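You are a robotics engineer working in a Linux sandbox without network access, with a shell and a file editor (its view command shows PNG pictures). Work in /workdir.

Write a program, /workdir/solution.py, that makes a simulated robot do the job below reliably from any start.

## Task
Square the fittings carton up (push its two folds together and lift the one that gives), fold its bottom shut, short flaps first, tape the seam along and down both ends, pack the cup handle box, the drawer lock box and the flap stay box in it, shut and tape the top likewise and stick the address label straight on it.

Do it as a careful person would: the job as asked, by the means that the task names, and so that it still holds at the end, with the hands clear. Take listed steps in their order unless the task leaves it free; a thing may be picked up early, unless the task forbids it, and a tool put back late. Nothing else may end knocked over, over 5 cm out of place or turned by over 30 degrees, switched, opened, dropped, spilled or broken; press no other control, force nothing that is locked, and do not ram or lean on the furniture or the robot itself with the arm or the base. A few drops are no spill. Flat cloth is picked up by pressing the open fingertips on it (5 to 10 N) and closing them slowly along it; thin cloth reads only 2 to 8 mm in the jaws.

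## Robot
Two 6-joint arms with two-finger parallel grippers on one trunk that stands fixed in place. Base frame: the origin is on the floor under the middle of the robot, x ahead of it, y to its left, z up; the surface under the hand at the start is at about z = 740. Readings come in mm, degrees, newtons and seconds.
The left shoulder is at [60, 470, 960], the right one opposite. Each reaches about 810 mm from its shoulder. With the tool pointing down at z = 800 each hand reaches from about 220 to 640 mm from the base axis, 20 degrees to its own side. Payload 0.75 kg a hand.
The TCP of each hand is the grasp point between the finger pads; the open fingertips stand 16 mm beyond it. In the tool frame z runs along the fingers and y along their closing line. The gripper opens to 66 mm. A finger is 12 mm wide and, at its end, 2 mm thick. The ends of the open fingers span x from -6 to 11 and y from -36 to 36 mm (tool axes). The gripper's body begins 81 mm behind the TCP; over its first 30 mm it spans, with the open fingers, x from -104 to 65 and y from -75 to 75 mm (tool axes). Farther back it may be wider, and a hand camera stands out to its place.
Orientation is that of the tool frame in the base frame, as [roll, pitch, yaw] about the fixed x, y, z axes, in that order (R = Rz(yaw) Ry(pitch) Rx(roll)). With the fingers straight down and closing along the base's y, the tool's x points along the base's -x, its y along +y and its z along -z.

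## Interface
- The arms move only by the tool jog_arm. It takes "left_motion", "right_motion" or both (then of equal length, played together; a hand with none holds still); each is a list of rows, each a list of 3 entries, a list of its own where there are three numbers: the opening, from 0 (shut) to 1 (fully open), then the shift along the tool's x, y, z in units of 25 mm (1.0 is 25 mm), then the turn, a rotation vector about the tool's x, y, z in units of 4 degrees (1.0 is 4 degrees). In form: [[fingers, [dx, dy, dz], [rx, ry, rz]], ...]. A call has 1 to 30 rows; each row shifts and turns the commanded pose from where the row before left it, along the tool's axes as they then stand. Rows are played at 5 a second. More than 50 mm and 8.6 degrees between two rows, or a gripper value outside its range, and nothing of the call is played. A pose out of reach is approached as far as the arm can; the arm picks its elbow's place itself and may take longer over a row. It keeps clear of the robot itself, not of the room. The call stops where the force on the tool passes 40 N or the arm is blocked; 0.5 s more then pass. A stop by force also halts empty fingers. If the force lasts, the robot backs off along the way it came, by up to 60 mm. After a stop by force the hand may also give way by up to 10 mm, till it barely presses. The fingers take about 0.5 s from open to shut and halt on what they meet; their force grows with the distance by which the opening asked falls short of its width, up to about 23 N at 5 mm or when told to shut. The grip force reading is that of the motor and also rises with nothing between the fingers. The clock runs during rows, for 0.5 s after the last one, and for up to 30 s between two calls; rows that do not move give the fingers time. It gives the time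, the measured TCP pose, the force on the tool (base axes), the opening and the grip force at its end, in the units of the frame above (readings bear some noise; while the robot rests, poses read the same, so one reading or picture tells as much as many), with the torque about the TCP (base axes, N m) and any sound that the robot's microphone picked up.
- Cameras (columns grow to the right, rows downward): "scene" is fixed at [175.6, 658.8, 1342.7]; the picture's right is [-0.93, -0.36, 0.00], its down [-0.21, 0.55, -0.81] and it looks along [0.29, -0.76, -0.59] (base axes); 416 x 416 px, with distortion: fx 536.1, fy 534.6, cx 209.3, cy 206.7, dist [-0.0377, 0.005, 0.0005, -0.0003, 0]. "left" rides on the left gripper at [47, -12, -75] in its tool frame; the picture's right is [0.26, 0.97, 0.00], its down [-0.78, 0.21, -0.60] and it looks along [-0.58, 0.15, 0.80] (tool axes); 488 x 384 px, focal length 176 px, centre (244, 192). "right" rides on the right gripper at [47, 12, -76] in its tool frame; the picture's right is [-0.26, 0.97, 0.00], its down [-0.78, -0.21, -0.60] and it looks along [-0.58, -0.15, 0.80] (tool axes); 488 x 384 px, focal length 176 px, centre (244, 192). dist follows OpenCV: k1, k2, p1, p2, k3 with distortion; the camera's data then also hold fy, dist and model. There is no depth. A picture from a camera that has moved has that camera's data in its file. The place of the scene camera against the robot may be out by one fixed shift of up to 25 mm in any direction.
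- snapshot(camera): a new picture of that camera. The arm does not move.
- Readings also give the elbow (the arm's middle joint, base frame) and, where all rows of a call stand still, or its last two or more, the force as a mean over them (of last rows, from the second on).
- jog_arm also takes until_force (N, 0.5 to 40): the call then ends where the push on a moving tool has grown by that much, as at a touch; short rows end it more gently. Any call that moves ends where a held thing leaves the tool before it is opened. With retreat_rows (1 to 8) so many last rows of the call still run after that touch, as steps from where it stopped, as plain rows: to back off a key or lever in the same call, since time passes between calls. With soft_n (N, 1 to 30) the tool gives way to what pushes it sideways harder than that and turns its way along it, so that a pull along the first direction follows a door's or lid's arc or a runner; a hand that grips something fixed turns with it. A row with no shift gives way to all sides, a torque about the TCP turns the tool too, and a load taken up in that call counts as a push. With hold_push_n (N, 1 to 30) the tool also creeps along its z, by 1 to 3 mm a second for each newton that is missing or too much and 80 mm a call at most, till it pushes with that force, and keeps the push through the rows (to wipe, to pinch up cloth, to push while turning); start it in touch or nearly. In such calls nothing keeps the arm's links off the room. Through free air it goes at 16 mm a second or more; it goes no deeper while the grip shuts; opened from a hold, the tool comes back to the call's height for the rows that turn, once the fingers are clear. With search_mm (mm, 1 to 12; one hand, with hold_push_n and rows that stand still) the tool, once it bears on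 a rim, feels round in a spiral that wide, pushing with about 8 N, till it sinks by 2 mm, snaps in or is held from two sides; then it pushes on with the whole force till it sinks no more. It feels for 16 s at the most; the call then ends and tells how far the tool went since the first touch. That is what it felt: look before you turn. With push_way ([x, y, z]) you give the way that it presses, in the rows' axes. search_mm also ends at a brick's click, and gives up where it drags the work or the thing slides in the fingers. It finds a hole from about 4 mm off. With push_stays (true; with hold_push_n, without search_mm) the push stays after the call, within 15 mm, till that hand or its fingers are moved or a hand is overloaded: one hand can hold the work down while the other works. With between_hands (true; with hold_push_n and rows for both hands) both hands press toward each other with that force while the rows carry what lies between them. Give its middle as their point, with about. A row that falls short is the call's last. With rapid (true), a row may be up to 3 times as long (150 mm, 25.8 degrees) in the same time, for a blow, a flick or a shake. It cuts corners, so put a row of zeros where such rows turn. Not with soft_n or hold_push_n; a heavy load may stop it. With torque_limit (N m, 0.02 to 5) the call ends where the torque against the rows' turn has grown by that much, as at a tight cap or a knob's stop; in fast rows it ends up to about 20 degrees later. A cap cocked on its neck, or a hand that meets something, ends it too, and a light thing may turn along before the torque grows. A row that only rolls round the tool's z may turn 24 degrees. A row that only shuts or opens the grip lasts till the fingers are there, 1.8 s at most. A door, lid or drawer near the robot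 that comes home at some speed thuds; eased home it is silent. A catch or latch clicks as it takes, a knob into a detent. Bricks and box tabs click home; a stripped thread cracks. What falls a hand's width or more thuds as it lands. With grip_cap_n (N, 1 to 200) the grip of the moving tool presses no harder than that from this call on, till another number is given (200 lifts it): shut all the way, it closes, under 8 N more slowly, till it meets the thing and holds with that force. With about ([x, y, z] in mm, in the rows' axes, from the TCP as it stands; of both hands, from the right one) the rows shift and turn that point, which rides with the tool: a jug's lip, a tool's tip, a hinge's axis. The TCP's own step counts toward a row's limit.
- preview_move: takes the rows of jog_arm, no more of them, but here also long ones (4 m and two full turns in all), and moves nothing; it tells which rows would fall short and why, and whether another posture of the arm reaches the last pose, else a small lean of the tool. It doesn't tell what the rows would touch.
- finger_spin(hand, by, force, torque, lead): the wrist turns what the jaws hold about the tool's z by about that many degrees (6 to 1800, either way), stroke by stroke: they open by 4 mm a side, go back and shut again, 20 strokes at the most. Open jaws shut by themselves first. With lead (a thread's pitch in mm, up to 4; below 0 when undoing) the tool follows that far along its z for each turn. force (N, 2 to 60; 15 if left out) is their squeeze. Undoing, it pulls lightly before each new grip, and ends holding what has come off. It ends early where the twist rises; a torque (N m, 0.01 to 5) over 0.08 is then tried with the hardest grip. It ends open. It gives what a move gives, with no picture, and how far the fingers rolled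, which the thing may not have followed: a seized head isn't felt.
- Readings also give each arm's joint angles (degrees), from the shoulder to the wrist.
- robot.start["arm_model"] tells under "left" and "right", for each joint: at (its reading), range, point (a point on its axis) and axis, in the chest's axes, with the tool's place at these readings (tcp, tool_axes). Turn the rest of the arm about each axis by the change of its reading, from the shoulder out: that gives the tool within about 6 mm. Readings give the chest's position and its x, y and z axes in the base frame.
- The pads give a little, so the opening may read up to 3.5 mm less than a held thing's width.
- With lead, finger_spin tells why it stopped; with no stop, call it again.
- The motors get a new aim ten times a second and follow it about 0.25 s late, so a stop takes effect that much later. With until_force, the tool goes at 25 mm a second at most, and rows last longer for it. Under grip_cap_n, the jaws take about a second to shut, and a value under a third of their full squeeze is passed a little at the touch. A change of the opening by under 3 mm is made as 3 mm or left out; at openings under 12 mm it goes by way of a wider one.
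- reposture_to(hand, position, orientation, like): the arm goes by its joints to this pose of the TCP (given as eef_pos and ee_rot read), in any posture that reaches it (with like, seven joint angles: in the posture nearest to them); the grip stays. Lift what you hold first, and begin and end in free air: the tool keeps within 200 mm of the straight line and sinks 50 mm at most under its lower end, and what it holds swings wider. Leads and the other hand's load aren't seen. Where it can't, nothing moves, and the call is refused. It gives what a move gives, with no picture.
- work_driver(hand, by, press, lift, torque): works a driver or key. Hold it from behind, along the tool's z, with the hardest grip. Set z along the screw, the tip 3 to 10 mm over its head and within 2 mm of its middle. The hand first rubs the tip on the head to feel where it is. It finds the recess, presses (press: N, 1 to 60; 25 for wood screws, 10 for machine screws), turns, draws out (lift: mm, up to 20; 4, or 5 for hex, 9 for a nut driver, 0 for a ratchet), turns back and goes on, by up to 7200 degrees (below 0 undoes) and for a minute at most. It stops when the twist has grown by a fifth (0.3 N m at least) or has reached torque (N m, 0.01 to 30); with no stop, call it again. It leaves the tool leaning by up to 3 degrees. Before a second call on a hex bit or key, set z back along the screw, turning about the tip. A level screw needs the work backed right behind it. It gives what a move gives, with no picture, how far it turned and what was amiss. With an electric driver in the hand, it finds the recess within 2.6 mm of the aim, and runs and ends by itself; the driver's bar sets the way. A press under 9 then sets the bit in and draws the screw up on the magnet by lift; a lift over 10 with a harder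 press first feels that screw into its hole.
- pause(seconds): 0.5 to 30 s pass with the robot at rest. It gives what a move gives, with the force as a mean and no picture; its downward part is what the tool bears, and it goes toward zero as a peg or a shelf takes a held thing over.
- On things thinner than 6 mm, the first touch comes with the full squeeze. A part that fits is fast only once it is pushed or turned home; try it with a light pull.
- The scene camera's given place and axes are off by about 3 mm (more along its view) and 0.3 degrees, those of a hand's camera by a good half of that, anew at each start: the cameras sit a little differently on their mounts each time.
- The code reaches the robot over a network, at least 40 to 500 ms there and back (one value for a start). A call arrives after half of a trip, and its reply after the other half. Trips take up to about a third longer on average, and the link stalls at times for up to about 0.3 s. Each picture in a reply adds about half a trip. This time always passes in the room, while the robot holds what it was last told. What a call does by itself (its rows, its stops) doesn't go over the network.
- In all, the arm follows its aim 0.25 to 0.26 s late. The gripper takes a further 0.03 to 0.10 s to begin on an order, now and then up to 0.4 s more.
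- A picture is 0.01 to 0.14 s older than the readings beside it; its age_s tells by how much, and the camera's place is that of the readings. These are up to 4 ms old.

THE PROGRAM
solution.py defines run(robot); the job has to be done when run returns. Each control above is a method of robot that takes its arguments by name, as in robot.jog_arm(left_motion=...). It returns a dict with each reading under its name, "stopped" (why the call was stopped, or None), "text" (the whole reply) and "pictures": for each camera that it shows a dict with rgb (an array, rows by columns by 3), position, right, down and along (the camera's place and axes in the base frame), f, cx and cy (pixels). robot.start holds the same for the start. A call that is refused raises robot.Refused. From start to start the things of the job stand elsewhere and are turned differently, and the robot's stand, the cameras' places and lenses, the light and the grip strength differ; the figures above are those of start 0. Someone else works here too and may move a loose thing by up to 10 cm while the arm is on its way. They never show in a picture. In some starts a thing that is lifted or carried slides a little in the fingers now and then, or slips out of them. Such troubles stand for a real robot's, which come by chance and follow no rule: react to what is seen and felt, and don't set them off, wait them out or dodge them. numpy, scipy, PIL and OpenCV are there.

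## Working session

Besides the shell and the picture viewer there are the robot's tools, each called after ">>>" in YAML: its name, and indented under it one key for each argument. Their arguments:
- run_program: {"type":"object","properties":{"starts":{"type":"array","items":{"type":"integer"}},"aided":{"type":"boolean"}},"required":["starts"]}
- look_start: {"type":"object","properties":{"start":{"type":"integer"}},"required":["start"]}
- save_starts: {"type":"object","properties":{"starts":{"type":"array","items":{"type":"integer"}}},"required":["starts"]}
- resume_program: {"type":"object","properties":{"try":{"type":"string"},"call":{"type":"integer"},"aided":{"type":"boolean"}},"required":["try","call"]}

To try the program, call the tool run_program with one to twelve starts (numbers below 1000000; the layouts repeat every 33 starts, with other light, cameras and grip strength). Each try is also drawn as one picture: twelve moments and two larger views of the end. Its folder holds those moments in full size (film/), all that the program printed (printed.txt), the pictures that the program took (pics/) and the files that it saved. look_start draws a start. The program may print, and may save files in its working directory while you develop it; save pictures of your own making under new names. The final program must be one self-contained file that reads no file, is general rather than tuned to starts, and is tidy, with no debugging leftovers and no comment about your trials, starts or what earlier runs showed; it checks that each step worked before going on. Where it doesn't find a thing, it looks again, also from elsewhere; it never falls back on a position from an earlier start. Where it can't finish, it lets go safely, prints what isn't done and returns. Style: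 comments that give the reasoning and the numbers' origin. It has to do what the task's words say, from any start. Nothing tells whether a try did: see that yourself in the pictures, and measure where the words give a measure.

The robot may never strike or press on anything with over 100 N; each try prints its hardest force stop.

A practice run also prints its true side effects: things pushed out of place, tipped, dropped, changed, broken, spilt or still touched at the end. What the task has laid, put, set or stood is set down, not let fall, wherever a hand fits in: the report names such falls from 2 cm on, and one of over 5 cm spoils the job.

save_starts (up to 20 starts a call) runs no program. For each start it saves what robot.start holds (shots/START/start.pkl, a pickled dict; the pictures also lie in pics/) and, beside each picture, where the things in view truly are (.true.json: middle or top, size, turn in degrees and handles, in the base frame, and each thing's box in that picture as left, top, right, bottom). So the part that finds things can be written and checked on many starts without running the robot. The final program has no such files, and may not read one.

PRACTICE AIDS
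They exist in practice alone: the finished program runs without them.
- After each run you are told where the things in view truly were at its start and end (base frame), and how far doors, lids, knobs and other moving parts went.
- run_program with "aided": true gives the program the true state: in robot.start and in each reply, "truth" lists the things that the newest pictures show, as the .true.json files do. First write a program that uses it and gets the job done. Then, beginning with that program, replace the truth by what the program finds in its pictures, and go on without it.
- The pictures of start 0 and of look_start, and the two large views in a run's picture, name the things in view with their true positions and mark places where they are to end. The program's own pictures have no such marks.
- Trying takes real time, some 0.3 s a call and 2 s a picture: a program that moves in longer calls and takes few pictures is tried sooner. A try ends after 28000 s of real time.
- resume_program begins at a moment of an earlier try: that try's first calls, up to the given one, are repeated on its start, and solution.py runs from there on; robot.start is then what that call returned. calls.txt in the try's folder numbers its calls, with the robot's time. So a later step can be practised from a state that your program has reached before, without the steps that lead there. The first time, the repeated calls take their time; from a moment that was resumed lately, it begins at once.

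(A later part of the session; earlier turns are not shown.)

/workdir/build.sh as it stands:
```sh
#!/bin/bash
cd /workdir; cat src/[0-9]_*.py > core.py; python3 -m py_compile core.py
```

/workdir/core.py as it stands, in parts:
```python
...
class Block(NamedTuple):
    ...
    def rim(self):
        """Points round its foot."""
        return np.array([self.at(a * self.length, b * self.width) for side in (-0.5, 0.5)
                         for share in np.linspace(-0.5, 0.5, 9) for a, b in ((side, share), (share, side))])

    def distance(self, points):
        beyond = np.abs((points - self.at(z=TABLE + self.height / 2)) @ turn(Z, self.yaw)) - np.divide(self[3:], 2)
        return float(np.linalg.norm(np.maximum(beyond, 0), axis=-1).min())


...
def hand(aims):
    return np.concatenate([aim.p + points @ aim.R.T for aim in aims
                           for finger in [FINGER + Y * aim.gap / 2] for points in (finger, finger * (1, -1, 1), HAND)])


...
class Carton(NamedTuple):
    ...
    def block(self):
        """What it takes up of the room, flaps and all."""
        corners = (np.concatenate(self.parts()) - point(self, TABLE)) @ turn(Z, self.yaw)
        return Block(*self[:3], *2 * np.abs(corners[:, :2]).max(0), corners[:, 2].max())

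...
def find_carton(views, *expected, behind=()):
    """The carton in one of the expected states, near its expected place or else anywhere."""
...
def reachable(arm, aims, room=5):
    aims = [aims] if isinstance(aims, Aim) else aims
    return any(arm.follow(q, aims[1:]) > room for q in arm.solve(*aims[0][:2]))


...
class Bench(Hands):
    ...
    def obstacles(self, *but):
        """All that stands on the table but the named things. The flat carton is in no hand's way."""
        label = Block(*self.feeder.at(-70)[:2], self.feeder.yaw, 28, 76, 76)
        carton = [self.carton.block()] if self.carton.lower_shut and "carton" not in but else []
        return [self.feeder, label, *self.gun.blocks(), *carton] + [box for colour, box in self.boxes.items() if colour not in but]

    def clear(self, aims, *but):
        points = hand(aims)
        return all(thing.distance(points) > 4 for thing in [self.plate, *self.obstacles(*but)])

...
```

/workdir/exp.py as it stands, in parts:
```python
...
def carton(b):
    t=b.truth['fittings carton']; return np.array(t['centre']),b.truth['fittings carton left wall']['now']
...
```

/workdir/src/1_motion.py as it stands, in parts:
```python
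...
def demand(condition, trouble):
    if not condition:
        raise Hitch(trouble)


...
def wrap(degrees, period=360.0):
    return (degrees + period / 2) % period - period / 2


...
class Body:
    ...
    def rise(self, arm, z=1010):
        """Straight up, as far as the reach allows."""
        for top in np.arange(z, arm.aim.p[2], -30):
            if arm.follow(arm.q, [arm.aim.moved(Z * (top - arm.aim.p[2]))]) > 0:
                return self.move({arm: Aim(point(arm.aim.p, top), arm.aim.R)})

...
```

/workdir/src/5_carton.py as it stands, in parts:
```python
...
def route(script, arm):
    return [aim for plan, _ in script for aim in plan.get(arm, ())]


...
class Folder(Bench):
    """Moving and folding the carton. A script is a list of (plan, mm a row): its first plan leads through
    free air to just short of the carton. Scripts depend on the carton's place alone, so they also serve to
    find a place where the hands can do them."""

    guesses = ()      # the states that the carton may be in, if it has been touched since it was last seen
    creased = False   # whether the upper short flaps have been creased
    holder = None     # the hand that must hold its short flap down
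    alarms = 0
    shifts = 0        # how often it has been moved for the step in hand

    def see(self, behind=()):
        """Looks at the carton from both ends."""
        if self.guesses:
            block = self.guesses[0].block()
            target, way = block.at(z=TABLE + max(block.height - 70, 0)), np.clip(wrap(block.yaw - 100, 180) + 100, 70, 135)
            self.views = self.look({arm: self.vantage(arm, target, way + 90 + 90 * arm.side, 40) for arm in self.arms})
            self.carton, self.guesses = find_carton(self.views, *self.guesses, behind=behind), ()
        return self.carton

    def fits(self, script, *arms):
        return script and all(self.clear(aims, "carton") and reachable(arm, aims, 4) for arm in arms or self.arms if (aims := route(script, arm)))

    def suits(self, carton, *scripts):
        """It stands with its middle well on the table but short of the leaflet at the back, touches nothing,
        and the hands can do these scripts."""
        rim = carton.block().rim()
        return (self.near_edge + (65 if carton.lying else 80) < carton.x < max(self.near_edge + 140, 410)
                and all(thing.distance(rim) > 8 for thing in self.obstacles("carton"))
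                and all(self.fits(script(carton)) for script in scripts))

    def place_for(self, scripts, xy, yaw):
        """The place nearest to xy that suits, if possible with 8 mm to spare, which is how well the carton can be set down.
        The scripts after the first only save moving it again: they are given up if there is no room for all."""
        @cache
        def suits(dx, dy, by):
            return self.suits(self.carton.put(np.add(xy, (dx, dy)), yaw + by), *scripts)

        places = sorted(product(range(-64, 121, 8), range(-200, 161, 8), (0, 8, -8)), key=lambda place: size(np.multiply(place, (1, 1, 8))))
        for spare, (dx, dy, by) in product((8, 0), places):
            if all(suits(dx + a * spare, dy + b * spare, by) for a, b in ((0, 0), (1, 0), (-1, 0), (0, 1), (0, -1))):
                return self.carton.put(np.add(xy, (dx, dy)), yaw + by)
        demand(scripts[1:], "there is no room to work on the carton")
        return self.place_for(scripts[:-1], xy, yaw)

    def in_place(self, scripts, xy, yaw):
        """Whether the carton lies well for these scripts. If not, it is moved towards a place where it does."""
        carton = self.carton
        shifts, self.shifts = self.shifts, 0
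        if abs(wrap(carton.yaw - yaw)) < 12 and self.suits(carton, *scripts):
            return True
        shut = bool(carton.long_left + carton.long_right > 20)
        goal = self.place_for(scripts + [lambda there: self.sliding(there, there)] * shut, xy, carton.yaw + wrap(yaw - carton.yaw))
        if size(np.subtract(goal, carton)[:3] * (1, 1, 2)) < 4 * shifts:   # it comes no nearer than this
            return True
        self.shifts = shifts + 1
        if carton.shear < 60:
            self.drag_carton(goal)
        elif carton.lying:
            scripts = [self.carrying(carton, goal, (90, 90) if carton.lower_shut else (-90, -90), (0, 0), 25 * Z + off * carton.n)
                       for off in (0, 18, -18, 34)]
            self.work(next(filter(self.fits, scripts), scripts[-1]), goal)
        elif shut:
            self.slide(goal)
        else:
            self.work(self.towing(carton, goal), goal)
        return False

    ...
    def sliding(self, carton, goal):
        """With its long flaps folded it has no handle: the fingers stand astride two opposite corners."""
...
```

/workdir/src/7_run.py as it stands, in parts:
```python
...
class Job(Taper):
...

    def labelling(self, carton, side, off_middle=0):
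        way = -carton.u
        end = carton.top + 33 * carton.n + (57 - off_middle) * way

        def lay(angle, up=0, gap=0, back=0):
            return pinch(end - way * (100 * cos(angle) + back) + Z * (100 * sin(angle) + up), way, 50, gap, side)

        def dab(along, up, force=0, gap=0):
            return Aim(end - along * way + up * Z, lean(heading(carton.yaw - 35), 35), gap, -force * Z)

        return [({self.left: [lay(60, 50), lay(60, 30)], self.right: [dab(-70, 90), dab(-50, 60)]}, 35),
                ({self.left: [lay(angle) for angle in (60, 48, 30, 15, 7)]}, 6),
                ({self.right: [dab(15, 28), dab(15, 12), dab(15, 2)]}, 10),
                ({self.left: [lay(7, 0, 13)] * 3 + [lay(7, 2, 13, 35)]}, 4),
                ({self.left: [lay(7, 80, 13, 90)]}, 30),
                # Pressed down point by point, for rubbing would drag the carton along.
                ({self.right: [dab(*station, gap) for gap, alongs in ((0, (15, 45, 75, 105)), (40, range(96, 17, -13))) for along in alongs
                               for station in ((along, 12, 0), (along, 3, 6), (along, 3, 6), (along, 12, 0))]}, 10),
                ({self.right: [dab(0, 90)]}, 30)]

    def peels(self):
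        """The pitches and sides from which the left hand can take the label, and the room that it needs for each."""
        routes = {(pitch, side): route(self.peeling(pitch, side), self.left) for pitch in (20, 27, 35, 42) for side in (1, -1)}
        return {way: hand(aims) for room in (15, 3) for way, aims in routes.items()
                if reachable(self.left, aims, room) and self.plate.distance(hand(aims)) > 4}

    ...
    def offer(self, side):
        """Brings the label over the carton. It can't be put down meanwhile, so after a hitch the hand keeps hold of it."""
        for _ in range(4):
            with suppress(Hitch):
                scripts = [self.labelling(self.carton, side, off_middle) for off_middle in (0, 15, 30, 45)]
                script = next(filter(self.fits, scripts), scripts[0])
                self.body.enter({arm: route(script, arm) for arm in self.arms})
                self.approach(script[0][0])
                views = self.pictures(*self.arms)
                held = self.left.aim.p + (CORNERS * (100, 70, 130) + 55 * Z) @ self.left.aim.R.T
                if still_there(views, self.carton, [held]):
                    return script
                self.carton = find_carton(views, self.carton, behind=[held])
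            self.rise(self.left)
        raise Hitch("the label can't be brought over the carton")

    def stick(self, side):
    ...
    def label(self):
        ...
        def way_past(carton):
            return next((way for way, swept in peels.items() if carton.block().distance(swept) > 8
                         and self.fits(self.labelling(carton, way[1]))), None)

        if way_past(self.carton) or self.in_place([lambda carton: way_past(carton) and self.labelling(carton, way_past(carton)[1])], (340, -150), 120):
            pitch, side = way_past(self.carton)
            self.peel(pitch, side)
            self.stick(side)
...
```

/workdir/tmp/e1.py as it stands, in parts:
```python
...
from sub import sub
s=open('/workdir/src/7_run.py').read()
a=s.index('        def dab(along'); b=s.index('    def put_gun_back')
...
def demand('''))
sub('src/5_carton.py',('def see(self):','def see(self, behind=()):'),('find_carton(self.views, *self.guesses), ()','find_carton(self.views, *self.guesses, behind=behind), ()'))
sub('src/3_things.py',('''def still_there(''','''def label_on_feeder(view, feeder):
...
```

```bash
cd /workdir; python3 - <<'E'
from tmp.sub import sub
sub('src/5_carton.py',("""    shifts = 0        # how often it has been moved for the step in hand
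""","""    shifts = 0        # how often it has been moved for the step in hand
    cramped = False   # whether there is room for that step only with the margins cut
"""),
("""        return script and all(self.clear(aims, "carton") and reachable(arm, aims, 4) for arm in arms or self.arms if (aims := route(script, arm)))
""","""        return script and all(self.clear(aims, "carton") and reachable(arm, aims, 1.5 if self.cramped else 4)
                              for arm in arms or self.arms if (aims := route(script, arm)))
"""),
("""        rim = carton.block().rim()
        return (self.near_edge + (65 if carton.lying else 80) < carton.x < max(self.near_edge + 140, 410)
                and all(thing.distance(rim) > 8 for thing in self.obstacles("carton"))
""","""        rim, (inside, apart) = carton.block().rim(), (55, 4) if self.cramped else (65 if carton.lying else 80, 8)
        return (self.near_edge + inside < carton.x < max(self.near_edge + 140, 410)
                and all(thing.distance(rim) > apart for thing in self.obstacles("carton"))
"""),
("""        demand(scripts[1:], "there is no room to work on the carton")
        return self.place_for(scripts[:-1], xy, yaw)
""","""        return self.place_for(scripts[:-1], xy, yaw) if scripts[1:] else None
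"""),
("""        carton = self.carton
        shifts, self.shifts = self.shifts, 0
        if abs(wrap(carton.yaw - yaw)) < 12 and self.suits(carton, *scripts):
            return True
        shut = bool(carton.long_left + carton.long_right > 20)
        goal = self.place_for(scripts + [lambda there: self.sliding(there, there)] * shut, xy, carton.yaw + wrap(yaw - carton.yaw))
""","""        carton, shut = self.carton, bool(self.carton.long_left + self.carton.long_right > 20)
        shifts, self.shifts = self.shifts, 0
        for self.cramped in (False, True):
            if abs(wrap(carton.yaw - yaw)) < 12 and self.suits(carton, *scripts):
                return True
            if goal := self.place_for(scripts + [lambda there: self.sliding(there, there)] * shut, xy, carton.yaw + wrap(yaw - carton.yaw)):
                break
        demand(goal, "there is no room to work on the carton")
"""))
sub('src/7_run.py',("""                scripts = [self.labelling(self.carton, side, off_middle) for off_middle in (0, 15, 30, 45)]
                script = next(filter(self.fits, scripts), scripts[0])
""","""                script = self.labelling_that_fits(self.carton, side) or self.labelling(self.carton, side, 0)
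"""),("def labelling(self, carton, side, off_middle=0):","def labelling(self, carton, side, off_middle):"),
("""    def peels(self):
""","""    def labelling_that_fits(self, carton, side):
        \"\"\"The leaflet shows the label in the middle of a long flap; where room is short it goes nearer to the left hand.\"\"\"
        return next(filter(self.fits, (self.labelling(carton, side, off) for off in ((0, 15, 30) if self.cramped else (0,)))), None)

    def peels(self):
"""),
("""                self.carton = find_carton(views, self.carton, behind=[held])
            self.rise(self.left)
""","""                self.carton = find_carton(views, self.carton, behind=[held])
            self.cramped = True
            self.rise(self.left)
"""),
("""                         and self.fits(self.labelling(carton, way[1]))), None)

        if way_past(self.carton) or self.in_place([lambda carton: way_past(carton) and self.labelling(carton, way_past(carton)[1])], (340, -150), 120):
            pitch, side = way_past(self.carton)
""","""                         and self.labelling_that_fits(carton, way[1])), None)

        def labelling(carton):
            return (way := way_past(carton)) and self.labelling_that_fits(carton, way[1])

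        if way_past(self.carton) or self.in_place([labelling], (340, -150), 120) and way_past(self.carton):
            pitch, side = way_past(self.carton)
"""))
E
./build.sh; (SEED=10 python3 dry2.py 15 > tmp/a.txt & SEED=10 python3 dry2.py 31 > tmp/b.txt; wait; cat tmp/a.txt tmp/b.txt | cut -c1-150)
```

```text
15 ok {'t': 1217, 'calls': 453, 'pics': 145, 'rep': 16} cpu 171
31 ok {'t': 1134, 'calls': 423, 'pics': 132, 'rep': 24} cpu 53
```

```bash
cd /workdir && ls && wc -l src/*.py
```

```text
__pycache__
build.sh
core.py
dev.py
dry.py
dry2.py
dryall.sh
dryx.py
exp.py
fresh.py
last.sh
lg.sh
lib.py
log.txt
lz.sh
mont.py
pics
rs.sh
runs
shots
sl.sh
sm.sh
solution.py
src
start0
tl.sh
tmp
vis.py
    11 src/0_head.py
   391 src/1_motion.py
   209 src/2_sight.py
   310 src/3_things.py
   288 src/4_job.py
   348 src/5_carton.py
   243 src/6_tape.py
   257 src/7_run.py
  2057 total
```

```bash
cd /workdir && cat src/7_run.py && cat fresh.py | head -80
```

```text
# The short flaps swing down to 55 from the carton's middle, so two boxes lie side by side within that, and the
# third on top of them. For each: how far along the carton it is lowered and where it is then pushed to, how far
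# across it the fingertips are, the height of what it rests on, and the hand's tilt, which lifts its housing
# over the long flap. The box is let go with its lower end on the floor.
PACKING = {"red": (27, 27, 32, 747, 25), "blue": (-30, -19, 32, 747, 25), "green": (0, 0, 15, 787, 8)}


class Job(Taper):
    taped = labelled = False
    centrings = 0

    def __init__(self, robot):
        super().__init__(robot)
        self.boxes, self.carton = {}, None

    def stowing(self, carton, colour):
        box, (first, last, across, floor, tilt) = self.boxes[colour], PACKING[colour]
        height = floor + (box.length / 2 + OFF_MIDDLE) * sin(tilt) + (box.height - DEPTH) * cos(tilt)

        def at(along, up=0, gap=0):   # rolled so that the fingers' rail stays between the short flaps
            R = turn(carton.n, (along - last) / 4) @ lean(carton.n, 25 if up > 100 else tilt)
            return Aim(point(carton.middle + along * carton.u + across * carton.n, height + up), R, gap)

        above, free = at(first, 985 - height), box.width + 8
        return [({self.left: aims}, mm) for aims, mm in (
            ([Aim(above.p + 220 * carton.u, lean(heading(-40), 0), 0), above], 30), ([at(first, 45)], 15), ([at(first, 8)], 6),
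            ([at(first, 2), at(last), at(last, -6), at(last, -6)], 4), ([at(last, -6, free)] * 3, 6), ([at(last, 985 - height, free)], 20))]

    def look_inside(self, colour):
        """The box, if it is in the carton. Both short flaps show from above, which places the carton best along its length."""
        carton, arm = self.carton, self.left
        self.rest(self.right)
        self.rise(arm, 944)
        views = self.look({arm: self.vantage(arm, carton.middle, bearing(carton.n), 5, 150)})
        self.carton = carton.put(carton.middle + carton.u * ((find_carton(views, carton).middle - carton.middle) @ carton.u), carton.yaw)
        with suppress(Hitch):
            box = find_box(views, colour, self.screen, floor=PACKING[colour][3])
            return box if carton.block().distance(box.at()) == 0 else None

    def stow(self, colour):
        arm = self.left
        self.rest(arm)
        self.locate(colour)
        if not self.packing_grips(colour, self.boxes[colour]):
            self.park(colour)
        box, script = self.boxes[colour], self.stowing(self.carton, colour)
        self.body.enter({self.right: self.vantage(self.right, self.carton.middle, 90, 45, 350)})
        self.take(colour, min(self.packing_grips(colour, box), key=lambda way: abs(wrap(box.yaw + way + 20))), OFF_MIDDLE)
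        grip, (outside, above), self.guesses = arm.aim, script[0][0][arm], (self.carton,)
        try:
            self.move({arm: [grip.moved(Z * 90), outside, above]}, 30, holding=box.width)
            self.body.trim(arm)
            tips, axes = self.body.pose(arm)
            held = tips + (CORNERS * (box.length + 20, box.width, box.height) + (OFF_MIDDLE, 0, box.height / 2 - DEPTH)) @ axes.T
            self.check_carton(self.pictures(*self.arms), [held])
            for plan, mm in script[1:3]:
                self.move(plan, mm, holding=box.width)
                self.settle(arm)
        except Hitch:
            if self.body.gap(arm) > box.width - 9:
                self.rise(arm, 985)
                self.move({arm: [outside, grip.moved(Z * 90), grip.moved(Z * 15)]}, 25)
                self.move({arm: grip}, 5)
            raise
        self.perform(script[3:])

    def centre(self, box):
        """The top box has 8 mm to spare from either short flap: it is gripped again and moved to the middle."""
        arm, carton = self.left, self.carton
        way = heading(carton.yaw - 90 + wrap(box.yaw - carton.yaw + 90, 180))
        grip = Aim(box.at(z=765 + box.height) + way * (22 - (box.at() - carton.middle) @ carton.n), lean(way, 15), JAWS)
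        goal = Aim(point(carton.middle + 22 * carton.n, grip.p[2]), lean(carton.n, 15), 0)
        self.guesses = (carton,)
        self.approach({arm: [grip.moved(Z * 140), grip.moved(Z * 30)]}, mm=15)
        self.move({arm: grip}, 8)
        self.grip(arm)
        self.move({arm: [grip.moved(Z * 6).opened(0), goal.moved(Z * 6)]}, 4)
        self.settle(arm)
        self.move({arm: [goal, *[goal.opened(JAWS)] * 3]}, 4)
        self.move({arm: goal.moved(Z * 140).opened(JAWS)}, 20)

    def pack(self):
        colour = next(iter(self.boxes))
        if self.in_place([*(partial(self.stowing, colour=other) for other in self.boxes), self.folding_short], (305, -20), 90):
            box, carton = self.look_inside(colour), self.carton
            if not box:
                self.stow(colour)
            elif colour == "green" and 3.5 < abs((box.at() - carton.middle) @ carton.u) < 25 and self.centrings < 3:
                self.centrings += 1
                self.centre(box)
            else:
                del self.boxes[colour]

    def peeling(self, pitch, side):
        way = heading(self.feeder.yaw)
        end = self.feeder.at(-83, 0, 815)
        return [({self.left: [pinch(end + along * way + up * Z, way, tilt, gap, side) for along, up, tilt, gap in stations]}, mm) for stations, mm in (
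            ([(-60, 70, pitch + 10, 26), (-25, 10, pitch, 26)], 35), ([(-10, 0, pitch, 26), (14, -1, pitch, 26)], 8),
            ([(14, -1, pitch, 0)] * 4, 8), ([(-15, 5, pitch, 0)], 5), ([(-50, 50, pitch, 0), (-70, 130, 30, 0)], 8))]

    def labelling(self, carton, side, off_middle):
        way = -carton.u
        end = carton.top + 33 * carton.n + (57 - off_middle) * way

        def lay(angle, up=0, gap=0, back=0):
            return pinch(end - way * (100 * cos(angle) + back) + Z * (100 * sin(angle) + up), way, 50, gap, side)

        def dab(along, up, force=0, gap=0):
            return Aim(end - along * way + up * Z, lean(heading(carton.yaw - 35), 35), gap, -force * Z)

        return [({self.left: [lay(60, 50), lay(60, 30)], self.right: [dab(-70, 90), dab(-50, 60)]}, 35),
                ({self.left: [lay(angle) for angle in (60, 48, 30, 15, 7)]}, 6),
                ({self.right: [dab(15, 28), dab(15, 12), dab(15, 2)]}, 10),
                ({self.left: [lay(7, 0, 13)] * 3 + [lay(7, 2, 13, 35)]}, 4),
                ({self.left: [lay(7, 80, 13, 90)]}, 30),
                # Pressed down point by point, for rubbing would drag the carton along.
                ({self.right: [dab(*station, gap) for gap, alongs in ((0, (15, 45, 75, 105)), (40, range(96, 17, -13))) for along in alongs
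                               for station in ((along, 12, 0), (along, 3, 6), (along, 3, 6), (along, 12, 0))]}, 10),
                ({self.right: [dab(0, 90)]}, 30)]

    def labelling_that_fits(self, carton, side):
        """The leaflet shows the label in the middle of a long flap; where room is short it goes nearer to the left hand."""
        return next(filter(self.fits, (self.labelling(carton, side, off) for off in ((0, 15, 30) if self.cramped else (0,)))), None)

    def peels(self):
        """The pitches and sides from which the left hand can take the label, and the room that it needs for each."""
        routes = {(pitch, side): route(self.peeling(pitch, side), self.left) for pitch in (20, 27, 35, 42) for side in (1, -1)}
        return {way: hand(aims) for room in (15, 3) for way, aims in routes.items()
                if reachable(self.left, aims, room) and self.plate.distance(hand(aims)) > 4}

    def see_feeder(self):
        arm, feeder = self.left, self.feeder
        self.rest(*self.arms)
        views = self.look({arm: self.vantage(arm, feeder.at(-40, 0, 815), feeder.yaw, 15, 150)})
        self.feeder = find_feeder(views, (feeder.x - 110, feeder.x + 110), (feeder.y - 110, feeder.y + 110))
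        return label_on_feeder(views[0], self.feeder)

    def peel(self, pitch, side):
        arm, script = self.left, self.peeling(pitch, side)
        self.body.enter({arm: route(script, arm)})
        self.approach(script[0][0], mm=20)
        self.perform(script[1:])

    def offer(self, side):
        """Brings the label over the carton. It can't be put down meanwhile, so after a hitch the hand keeps hold of it."""
        for _ in range(4):
            with suppress(Hitch):
                script = self.labelling_that_fits(self.carton, side) or self.labelling(self.carton, side, 0)
                self.body.enter({arm: route(script, arm) for arm in self.arms})
                self.approach(script[0][0])
                views = self.pictures(*self.arms)
                held = self.left.aim.p + (CORNERS * (100, 70, 130) + 55 * Z) @ self.left.aim.R.T
                if still_there(views, self.carton, [held]):
                    return script
                self.carton = find_carton(views, self.carton, behind=[held])
            self.cramped = True
            self.rise(self.left)
        raise Hitch("the label can't be brought over the carton")

    def stick(self, side):
        script, self.guesses = self.offer(side), (self.carton,)
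        self.perform(script[1:2])
        *above, touch = script[2][0][self.right]
        self.approach({self.right: above}, mm=10)
        self.perform(shifted(script[3:], {self.right: Z * self.bear({self.right: touch}, 4)[self.right]}))

    def label(self):
        if not self.see_feeder():
            raise Failure("the address label is lost")
        peels = self.peels()

        def way_past(carton):
            return next((way for way, swept in peels.items() if carton.block().distance(swept) > 8
                         and self.labelling_that_fits(carton, way[1])), None)

        def labelling(carton):
            return (way := way_past(carton)) and self.labelling_that_fits(carton, way[1])

        if way_past(self.carton) or self.in_place([labelling], (340, -150), 120) and way_past(self.carton):
            pitch, side = way_past(self.carton)
            self.peel(pitch, side)
            self.stick(side)
            carton = self.see(behind=[self.carton.top + CORNERS * (170, 130, 2) @ turn(Z, self.carton.yaw).T])
            skew = label_skew(self.views, carton)
            if abs(skew) > 5:
                print(f"The label is {abs(skew):.0f} degrees off straight.")
            self.labelled = True

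    def put_gun_back(self):
        self.rest(*self.arms)
        self.shift_gun(self.gun_home)
        self.rest(self.right)

    def next_step(self):
        """What the carton, as it is seen, needs next."""
        carton, self.grasp = self.see(), self.usual_grasp
        if carton.lying:
            self.taped, self.creased, self.strips = False, False, 0
            return self.square if carton.shear < 70 else self.roll
        if carton.lower_shut and self.boxes:
            return self.pack
        if carton.short < 45 or not self.creased:
            return self.true_up if abs(carton.shear - 90) > 16 else self.fold_short_flaps   # these square it from 15 degrees off
        if min(carton.long_left, carton.long_right) < 20:
            return self.fold_long_flaps
        self.taped = self.taped or self.is_taped()
        if not self.taped:
            return self.tape
        if not carton.lower_shut:
            return self.roll
        return None if self.labelled else self.label

    def undone(self):
        if not (self.carton and self.carton.lower_shut):
            yield "squaring, shutting and taping the carton's bottom"
        yield from (f"packing the {BOX_NAMES[colour]}" for colour in self.boxes or (() if self.carton else BOXES))
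        if not (self.carton and self.carton.lower_shut and self.taped):
            yield "shutting and taping the top"
        yield "putting the tape gun back" if self.labelled else "the label"

    def prepare(self):
        self.attempt(self.survey)
        self.clear_the_way()
        if self.gun.y > STAND.y + 20:
            self.rest(*self.arms)
            self.attempt(self.shift_gun, STAND)
        self.rest(*self.arms)
        self.guesses = (self.carton,)

    def finish(self):
        for _ in range(60):
            step = self.attempt(self.next_step)
            if not step:
                return self.attempt(self.put_gun_back)
            try:
                self.attempt(step, tries=1)
                self.plate = PLATE
            except Hitch:
                self.guesses = self.guesses or (self.carton,)
        raise Hitch("too many steps have gone wrong")


def pinch(p, way, pitch, gap, side):
    """The fingers point along `way` and down by the pitch, one above the other."""
    return Aim(p, frame(way * cos(pitch) - Z * sin(pitch), side * np.cross(Z, way)), gap)


def run(robot):
    job = Job(robot)
    try:
        job.prepare()
        job.finish()
    except (Hitch, Failure) as trouble:
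        job.withdraw()
        print(f"Stopped, for {trouble}. Not done: {', '.join(job.undone())}.")
import sys; sys.path.insert(0,'/workdir')
import dev
def run(robot): dev.run(robot,maxh=4)
```

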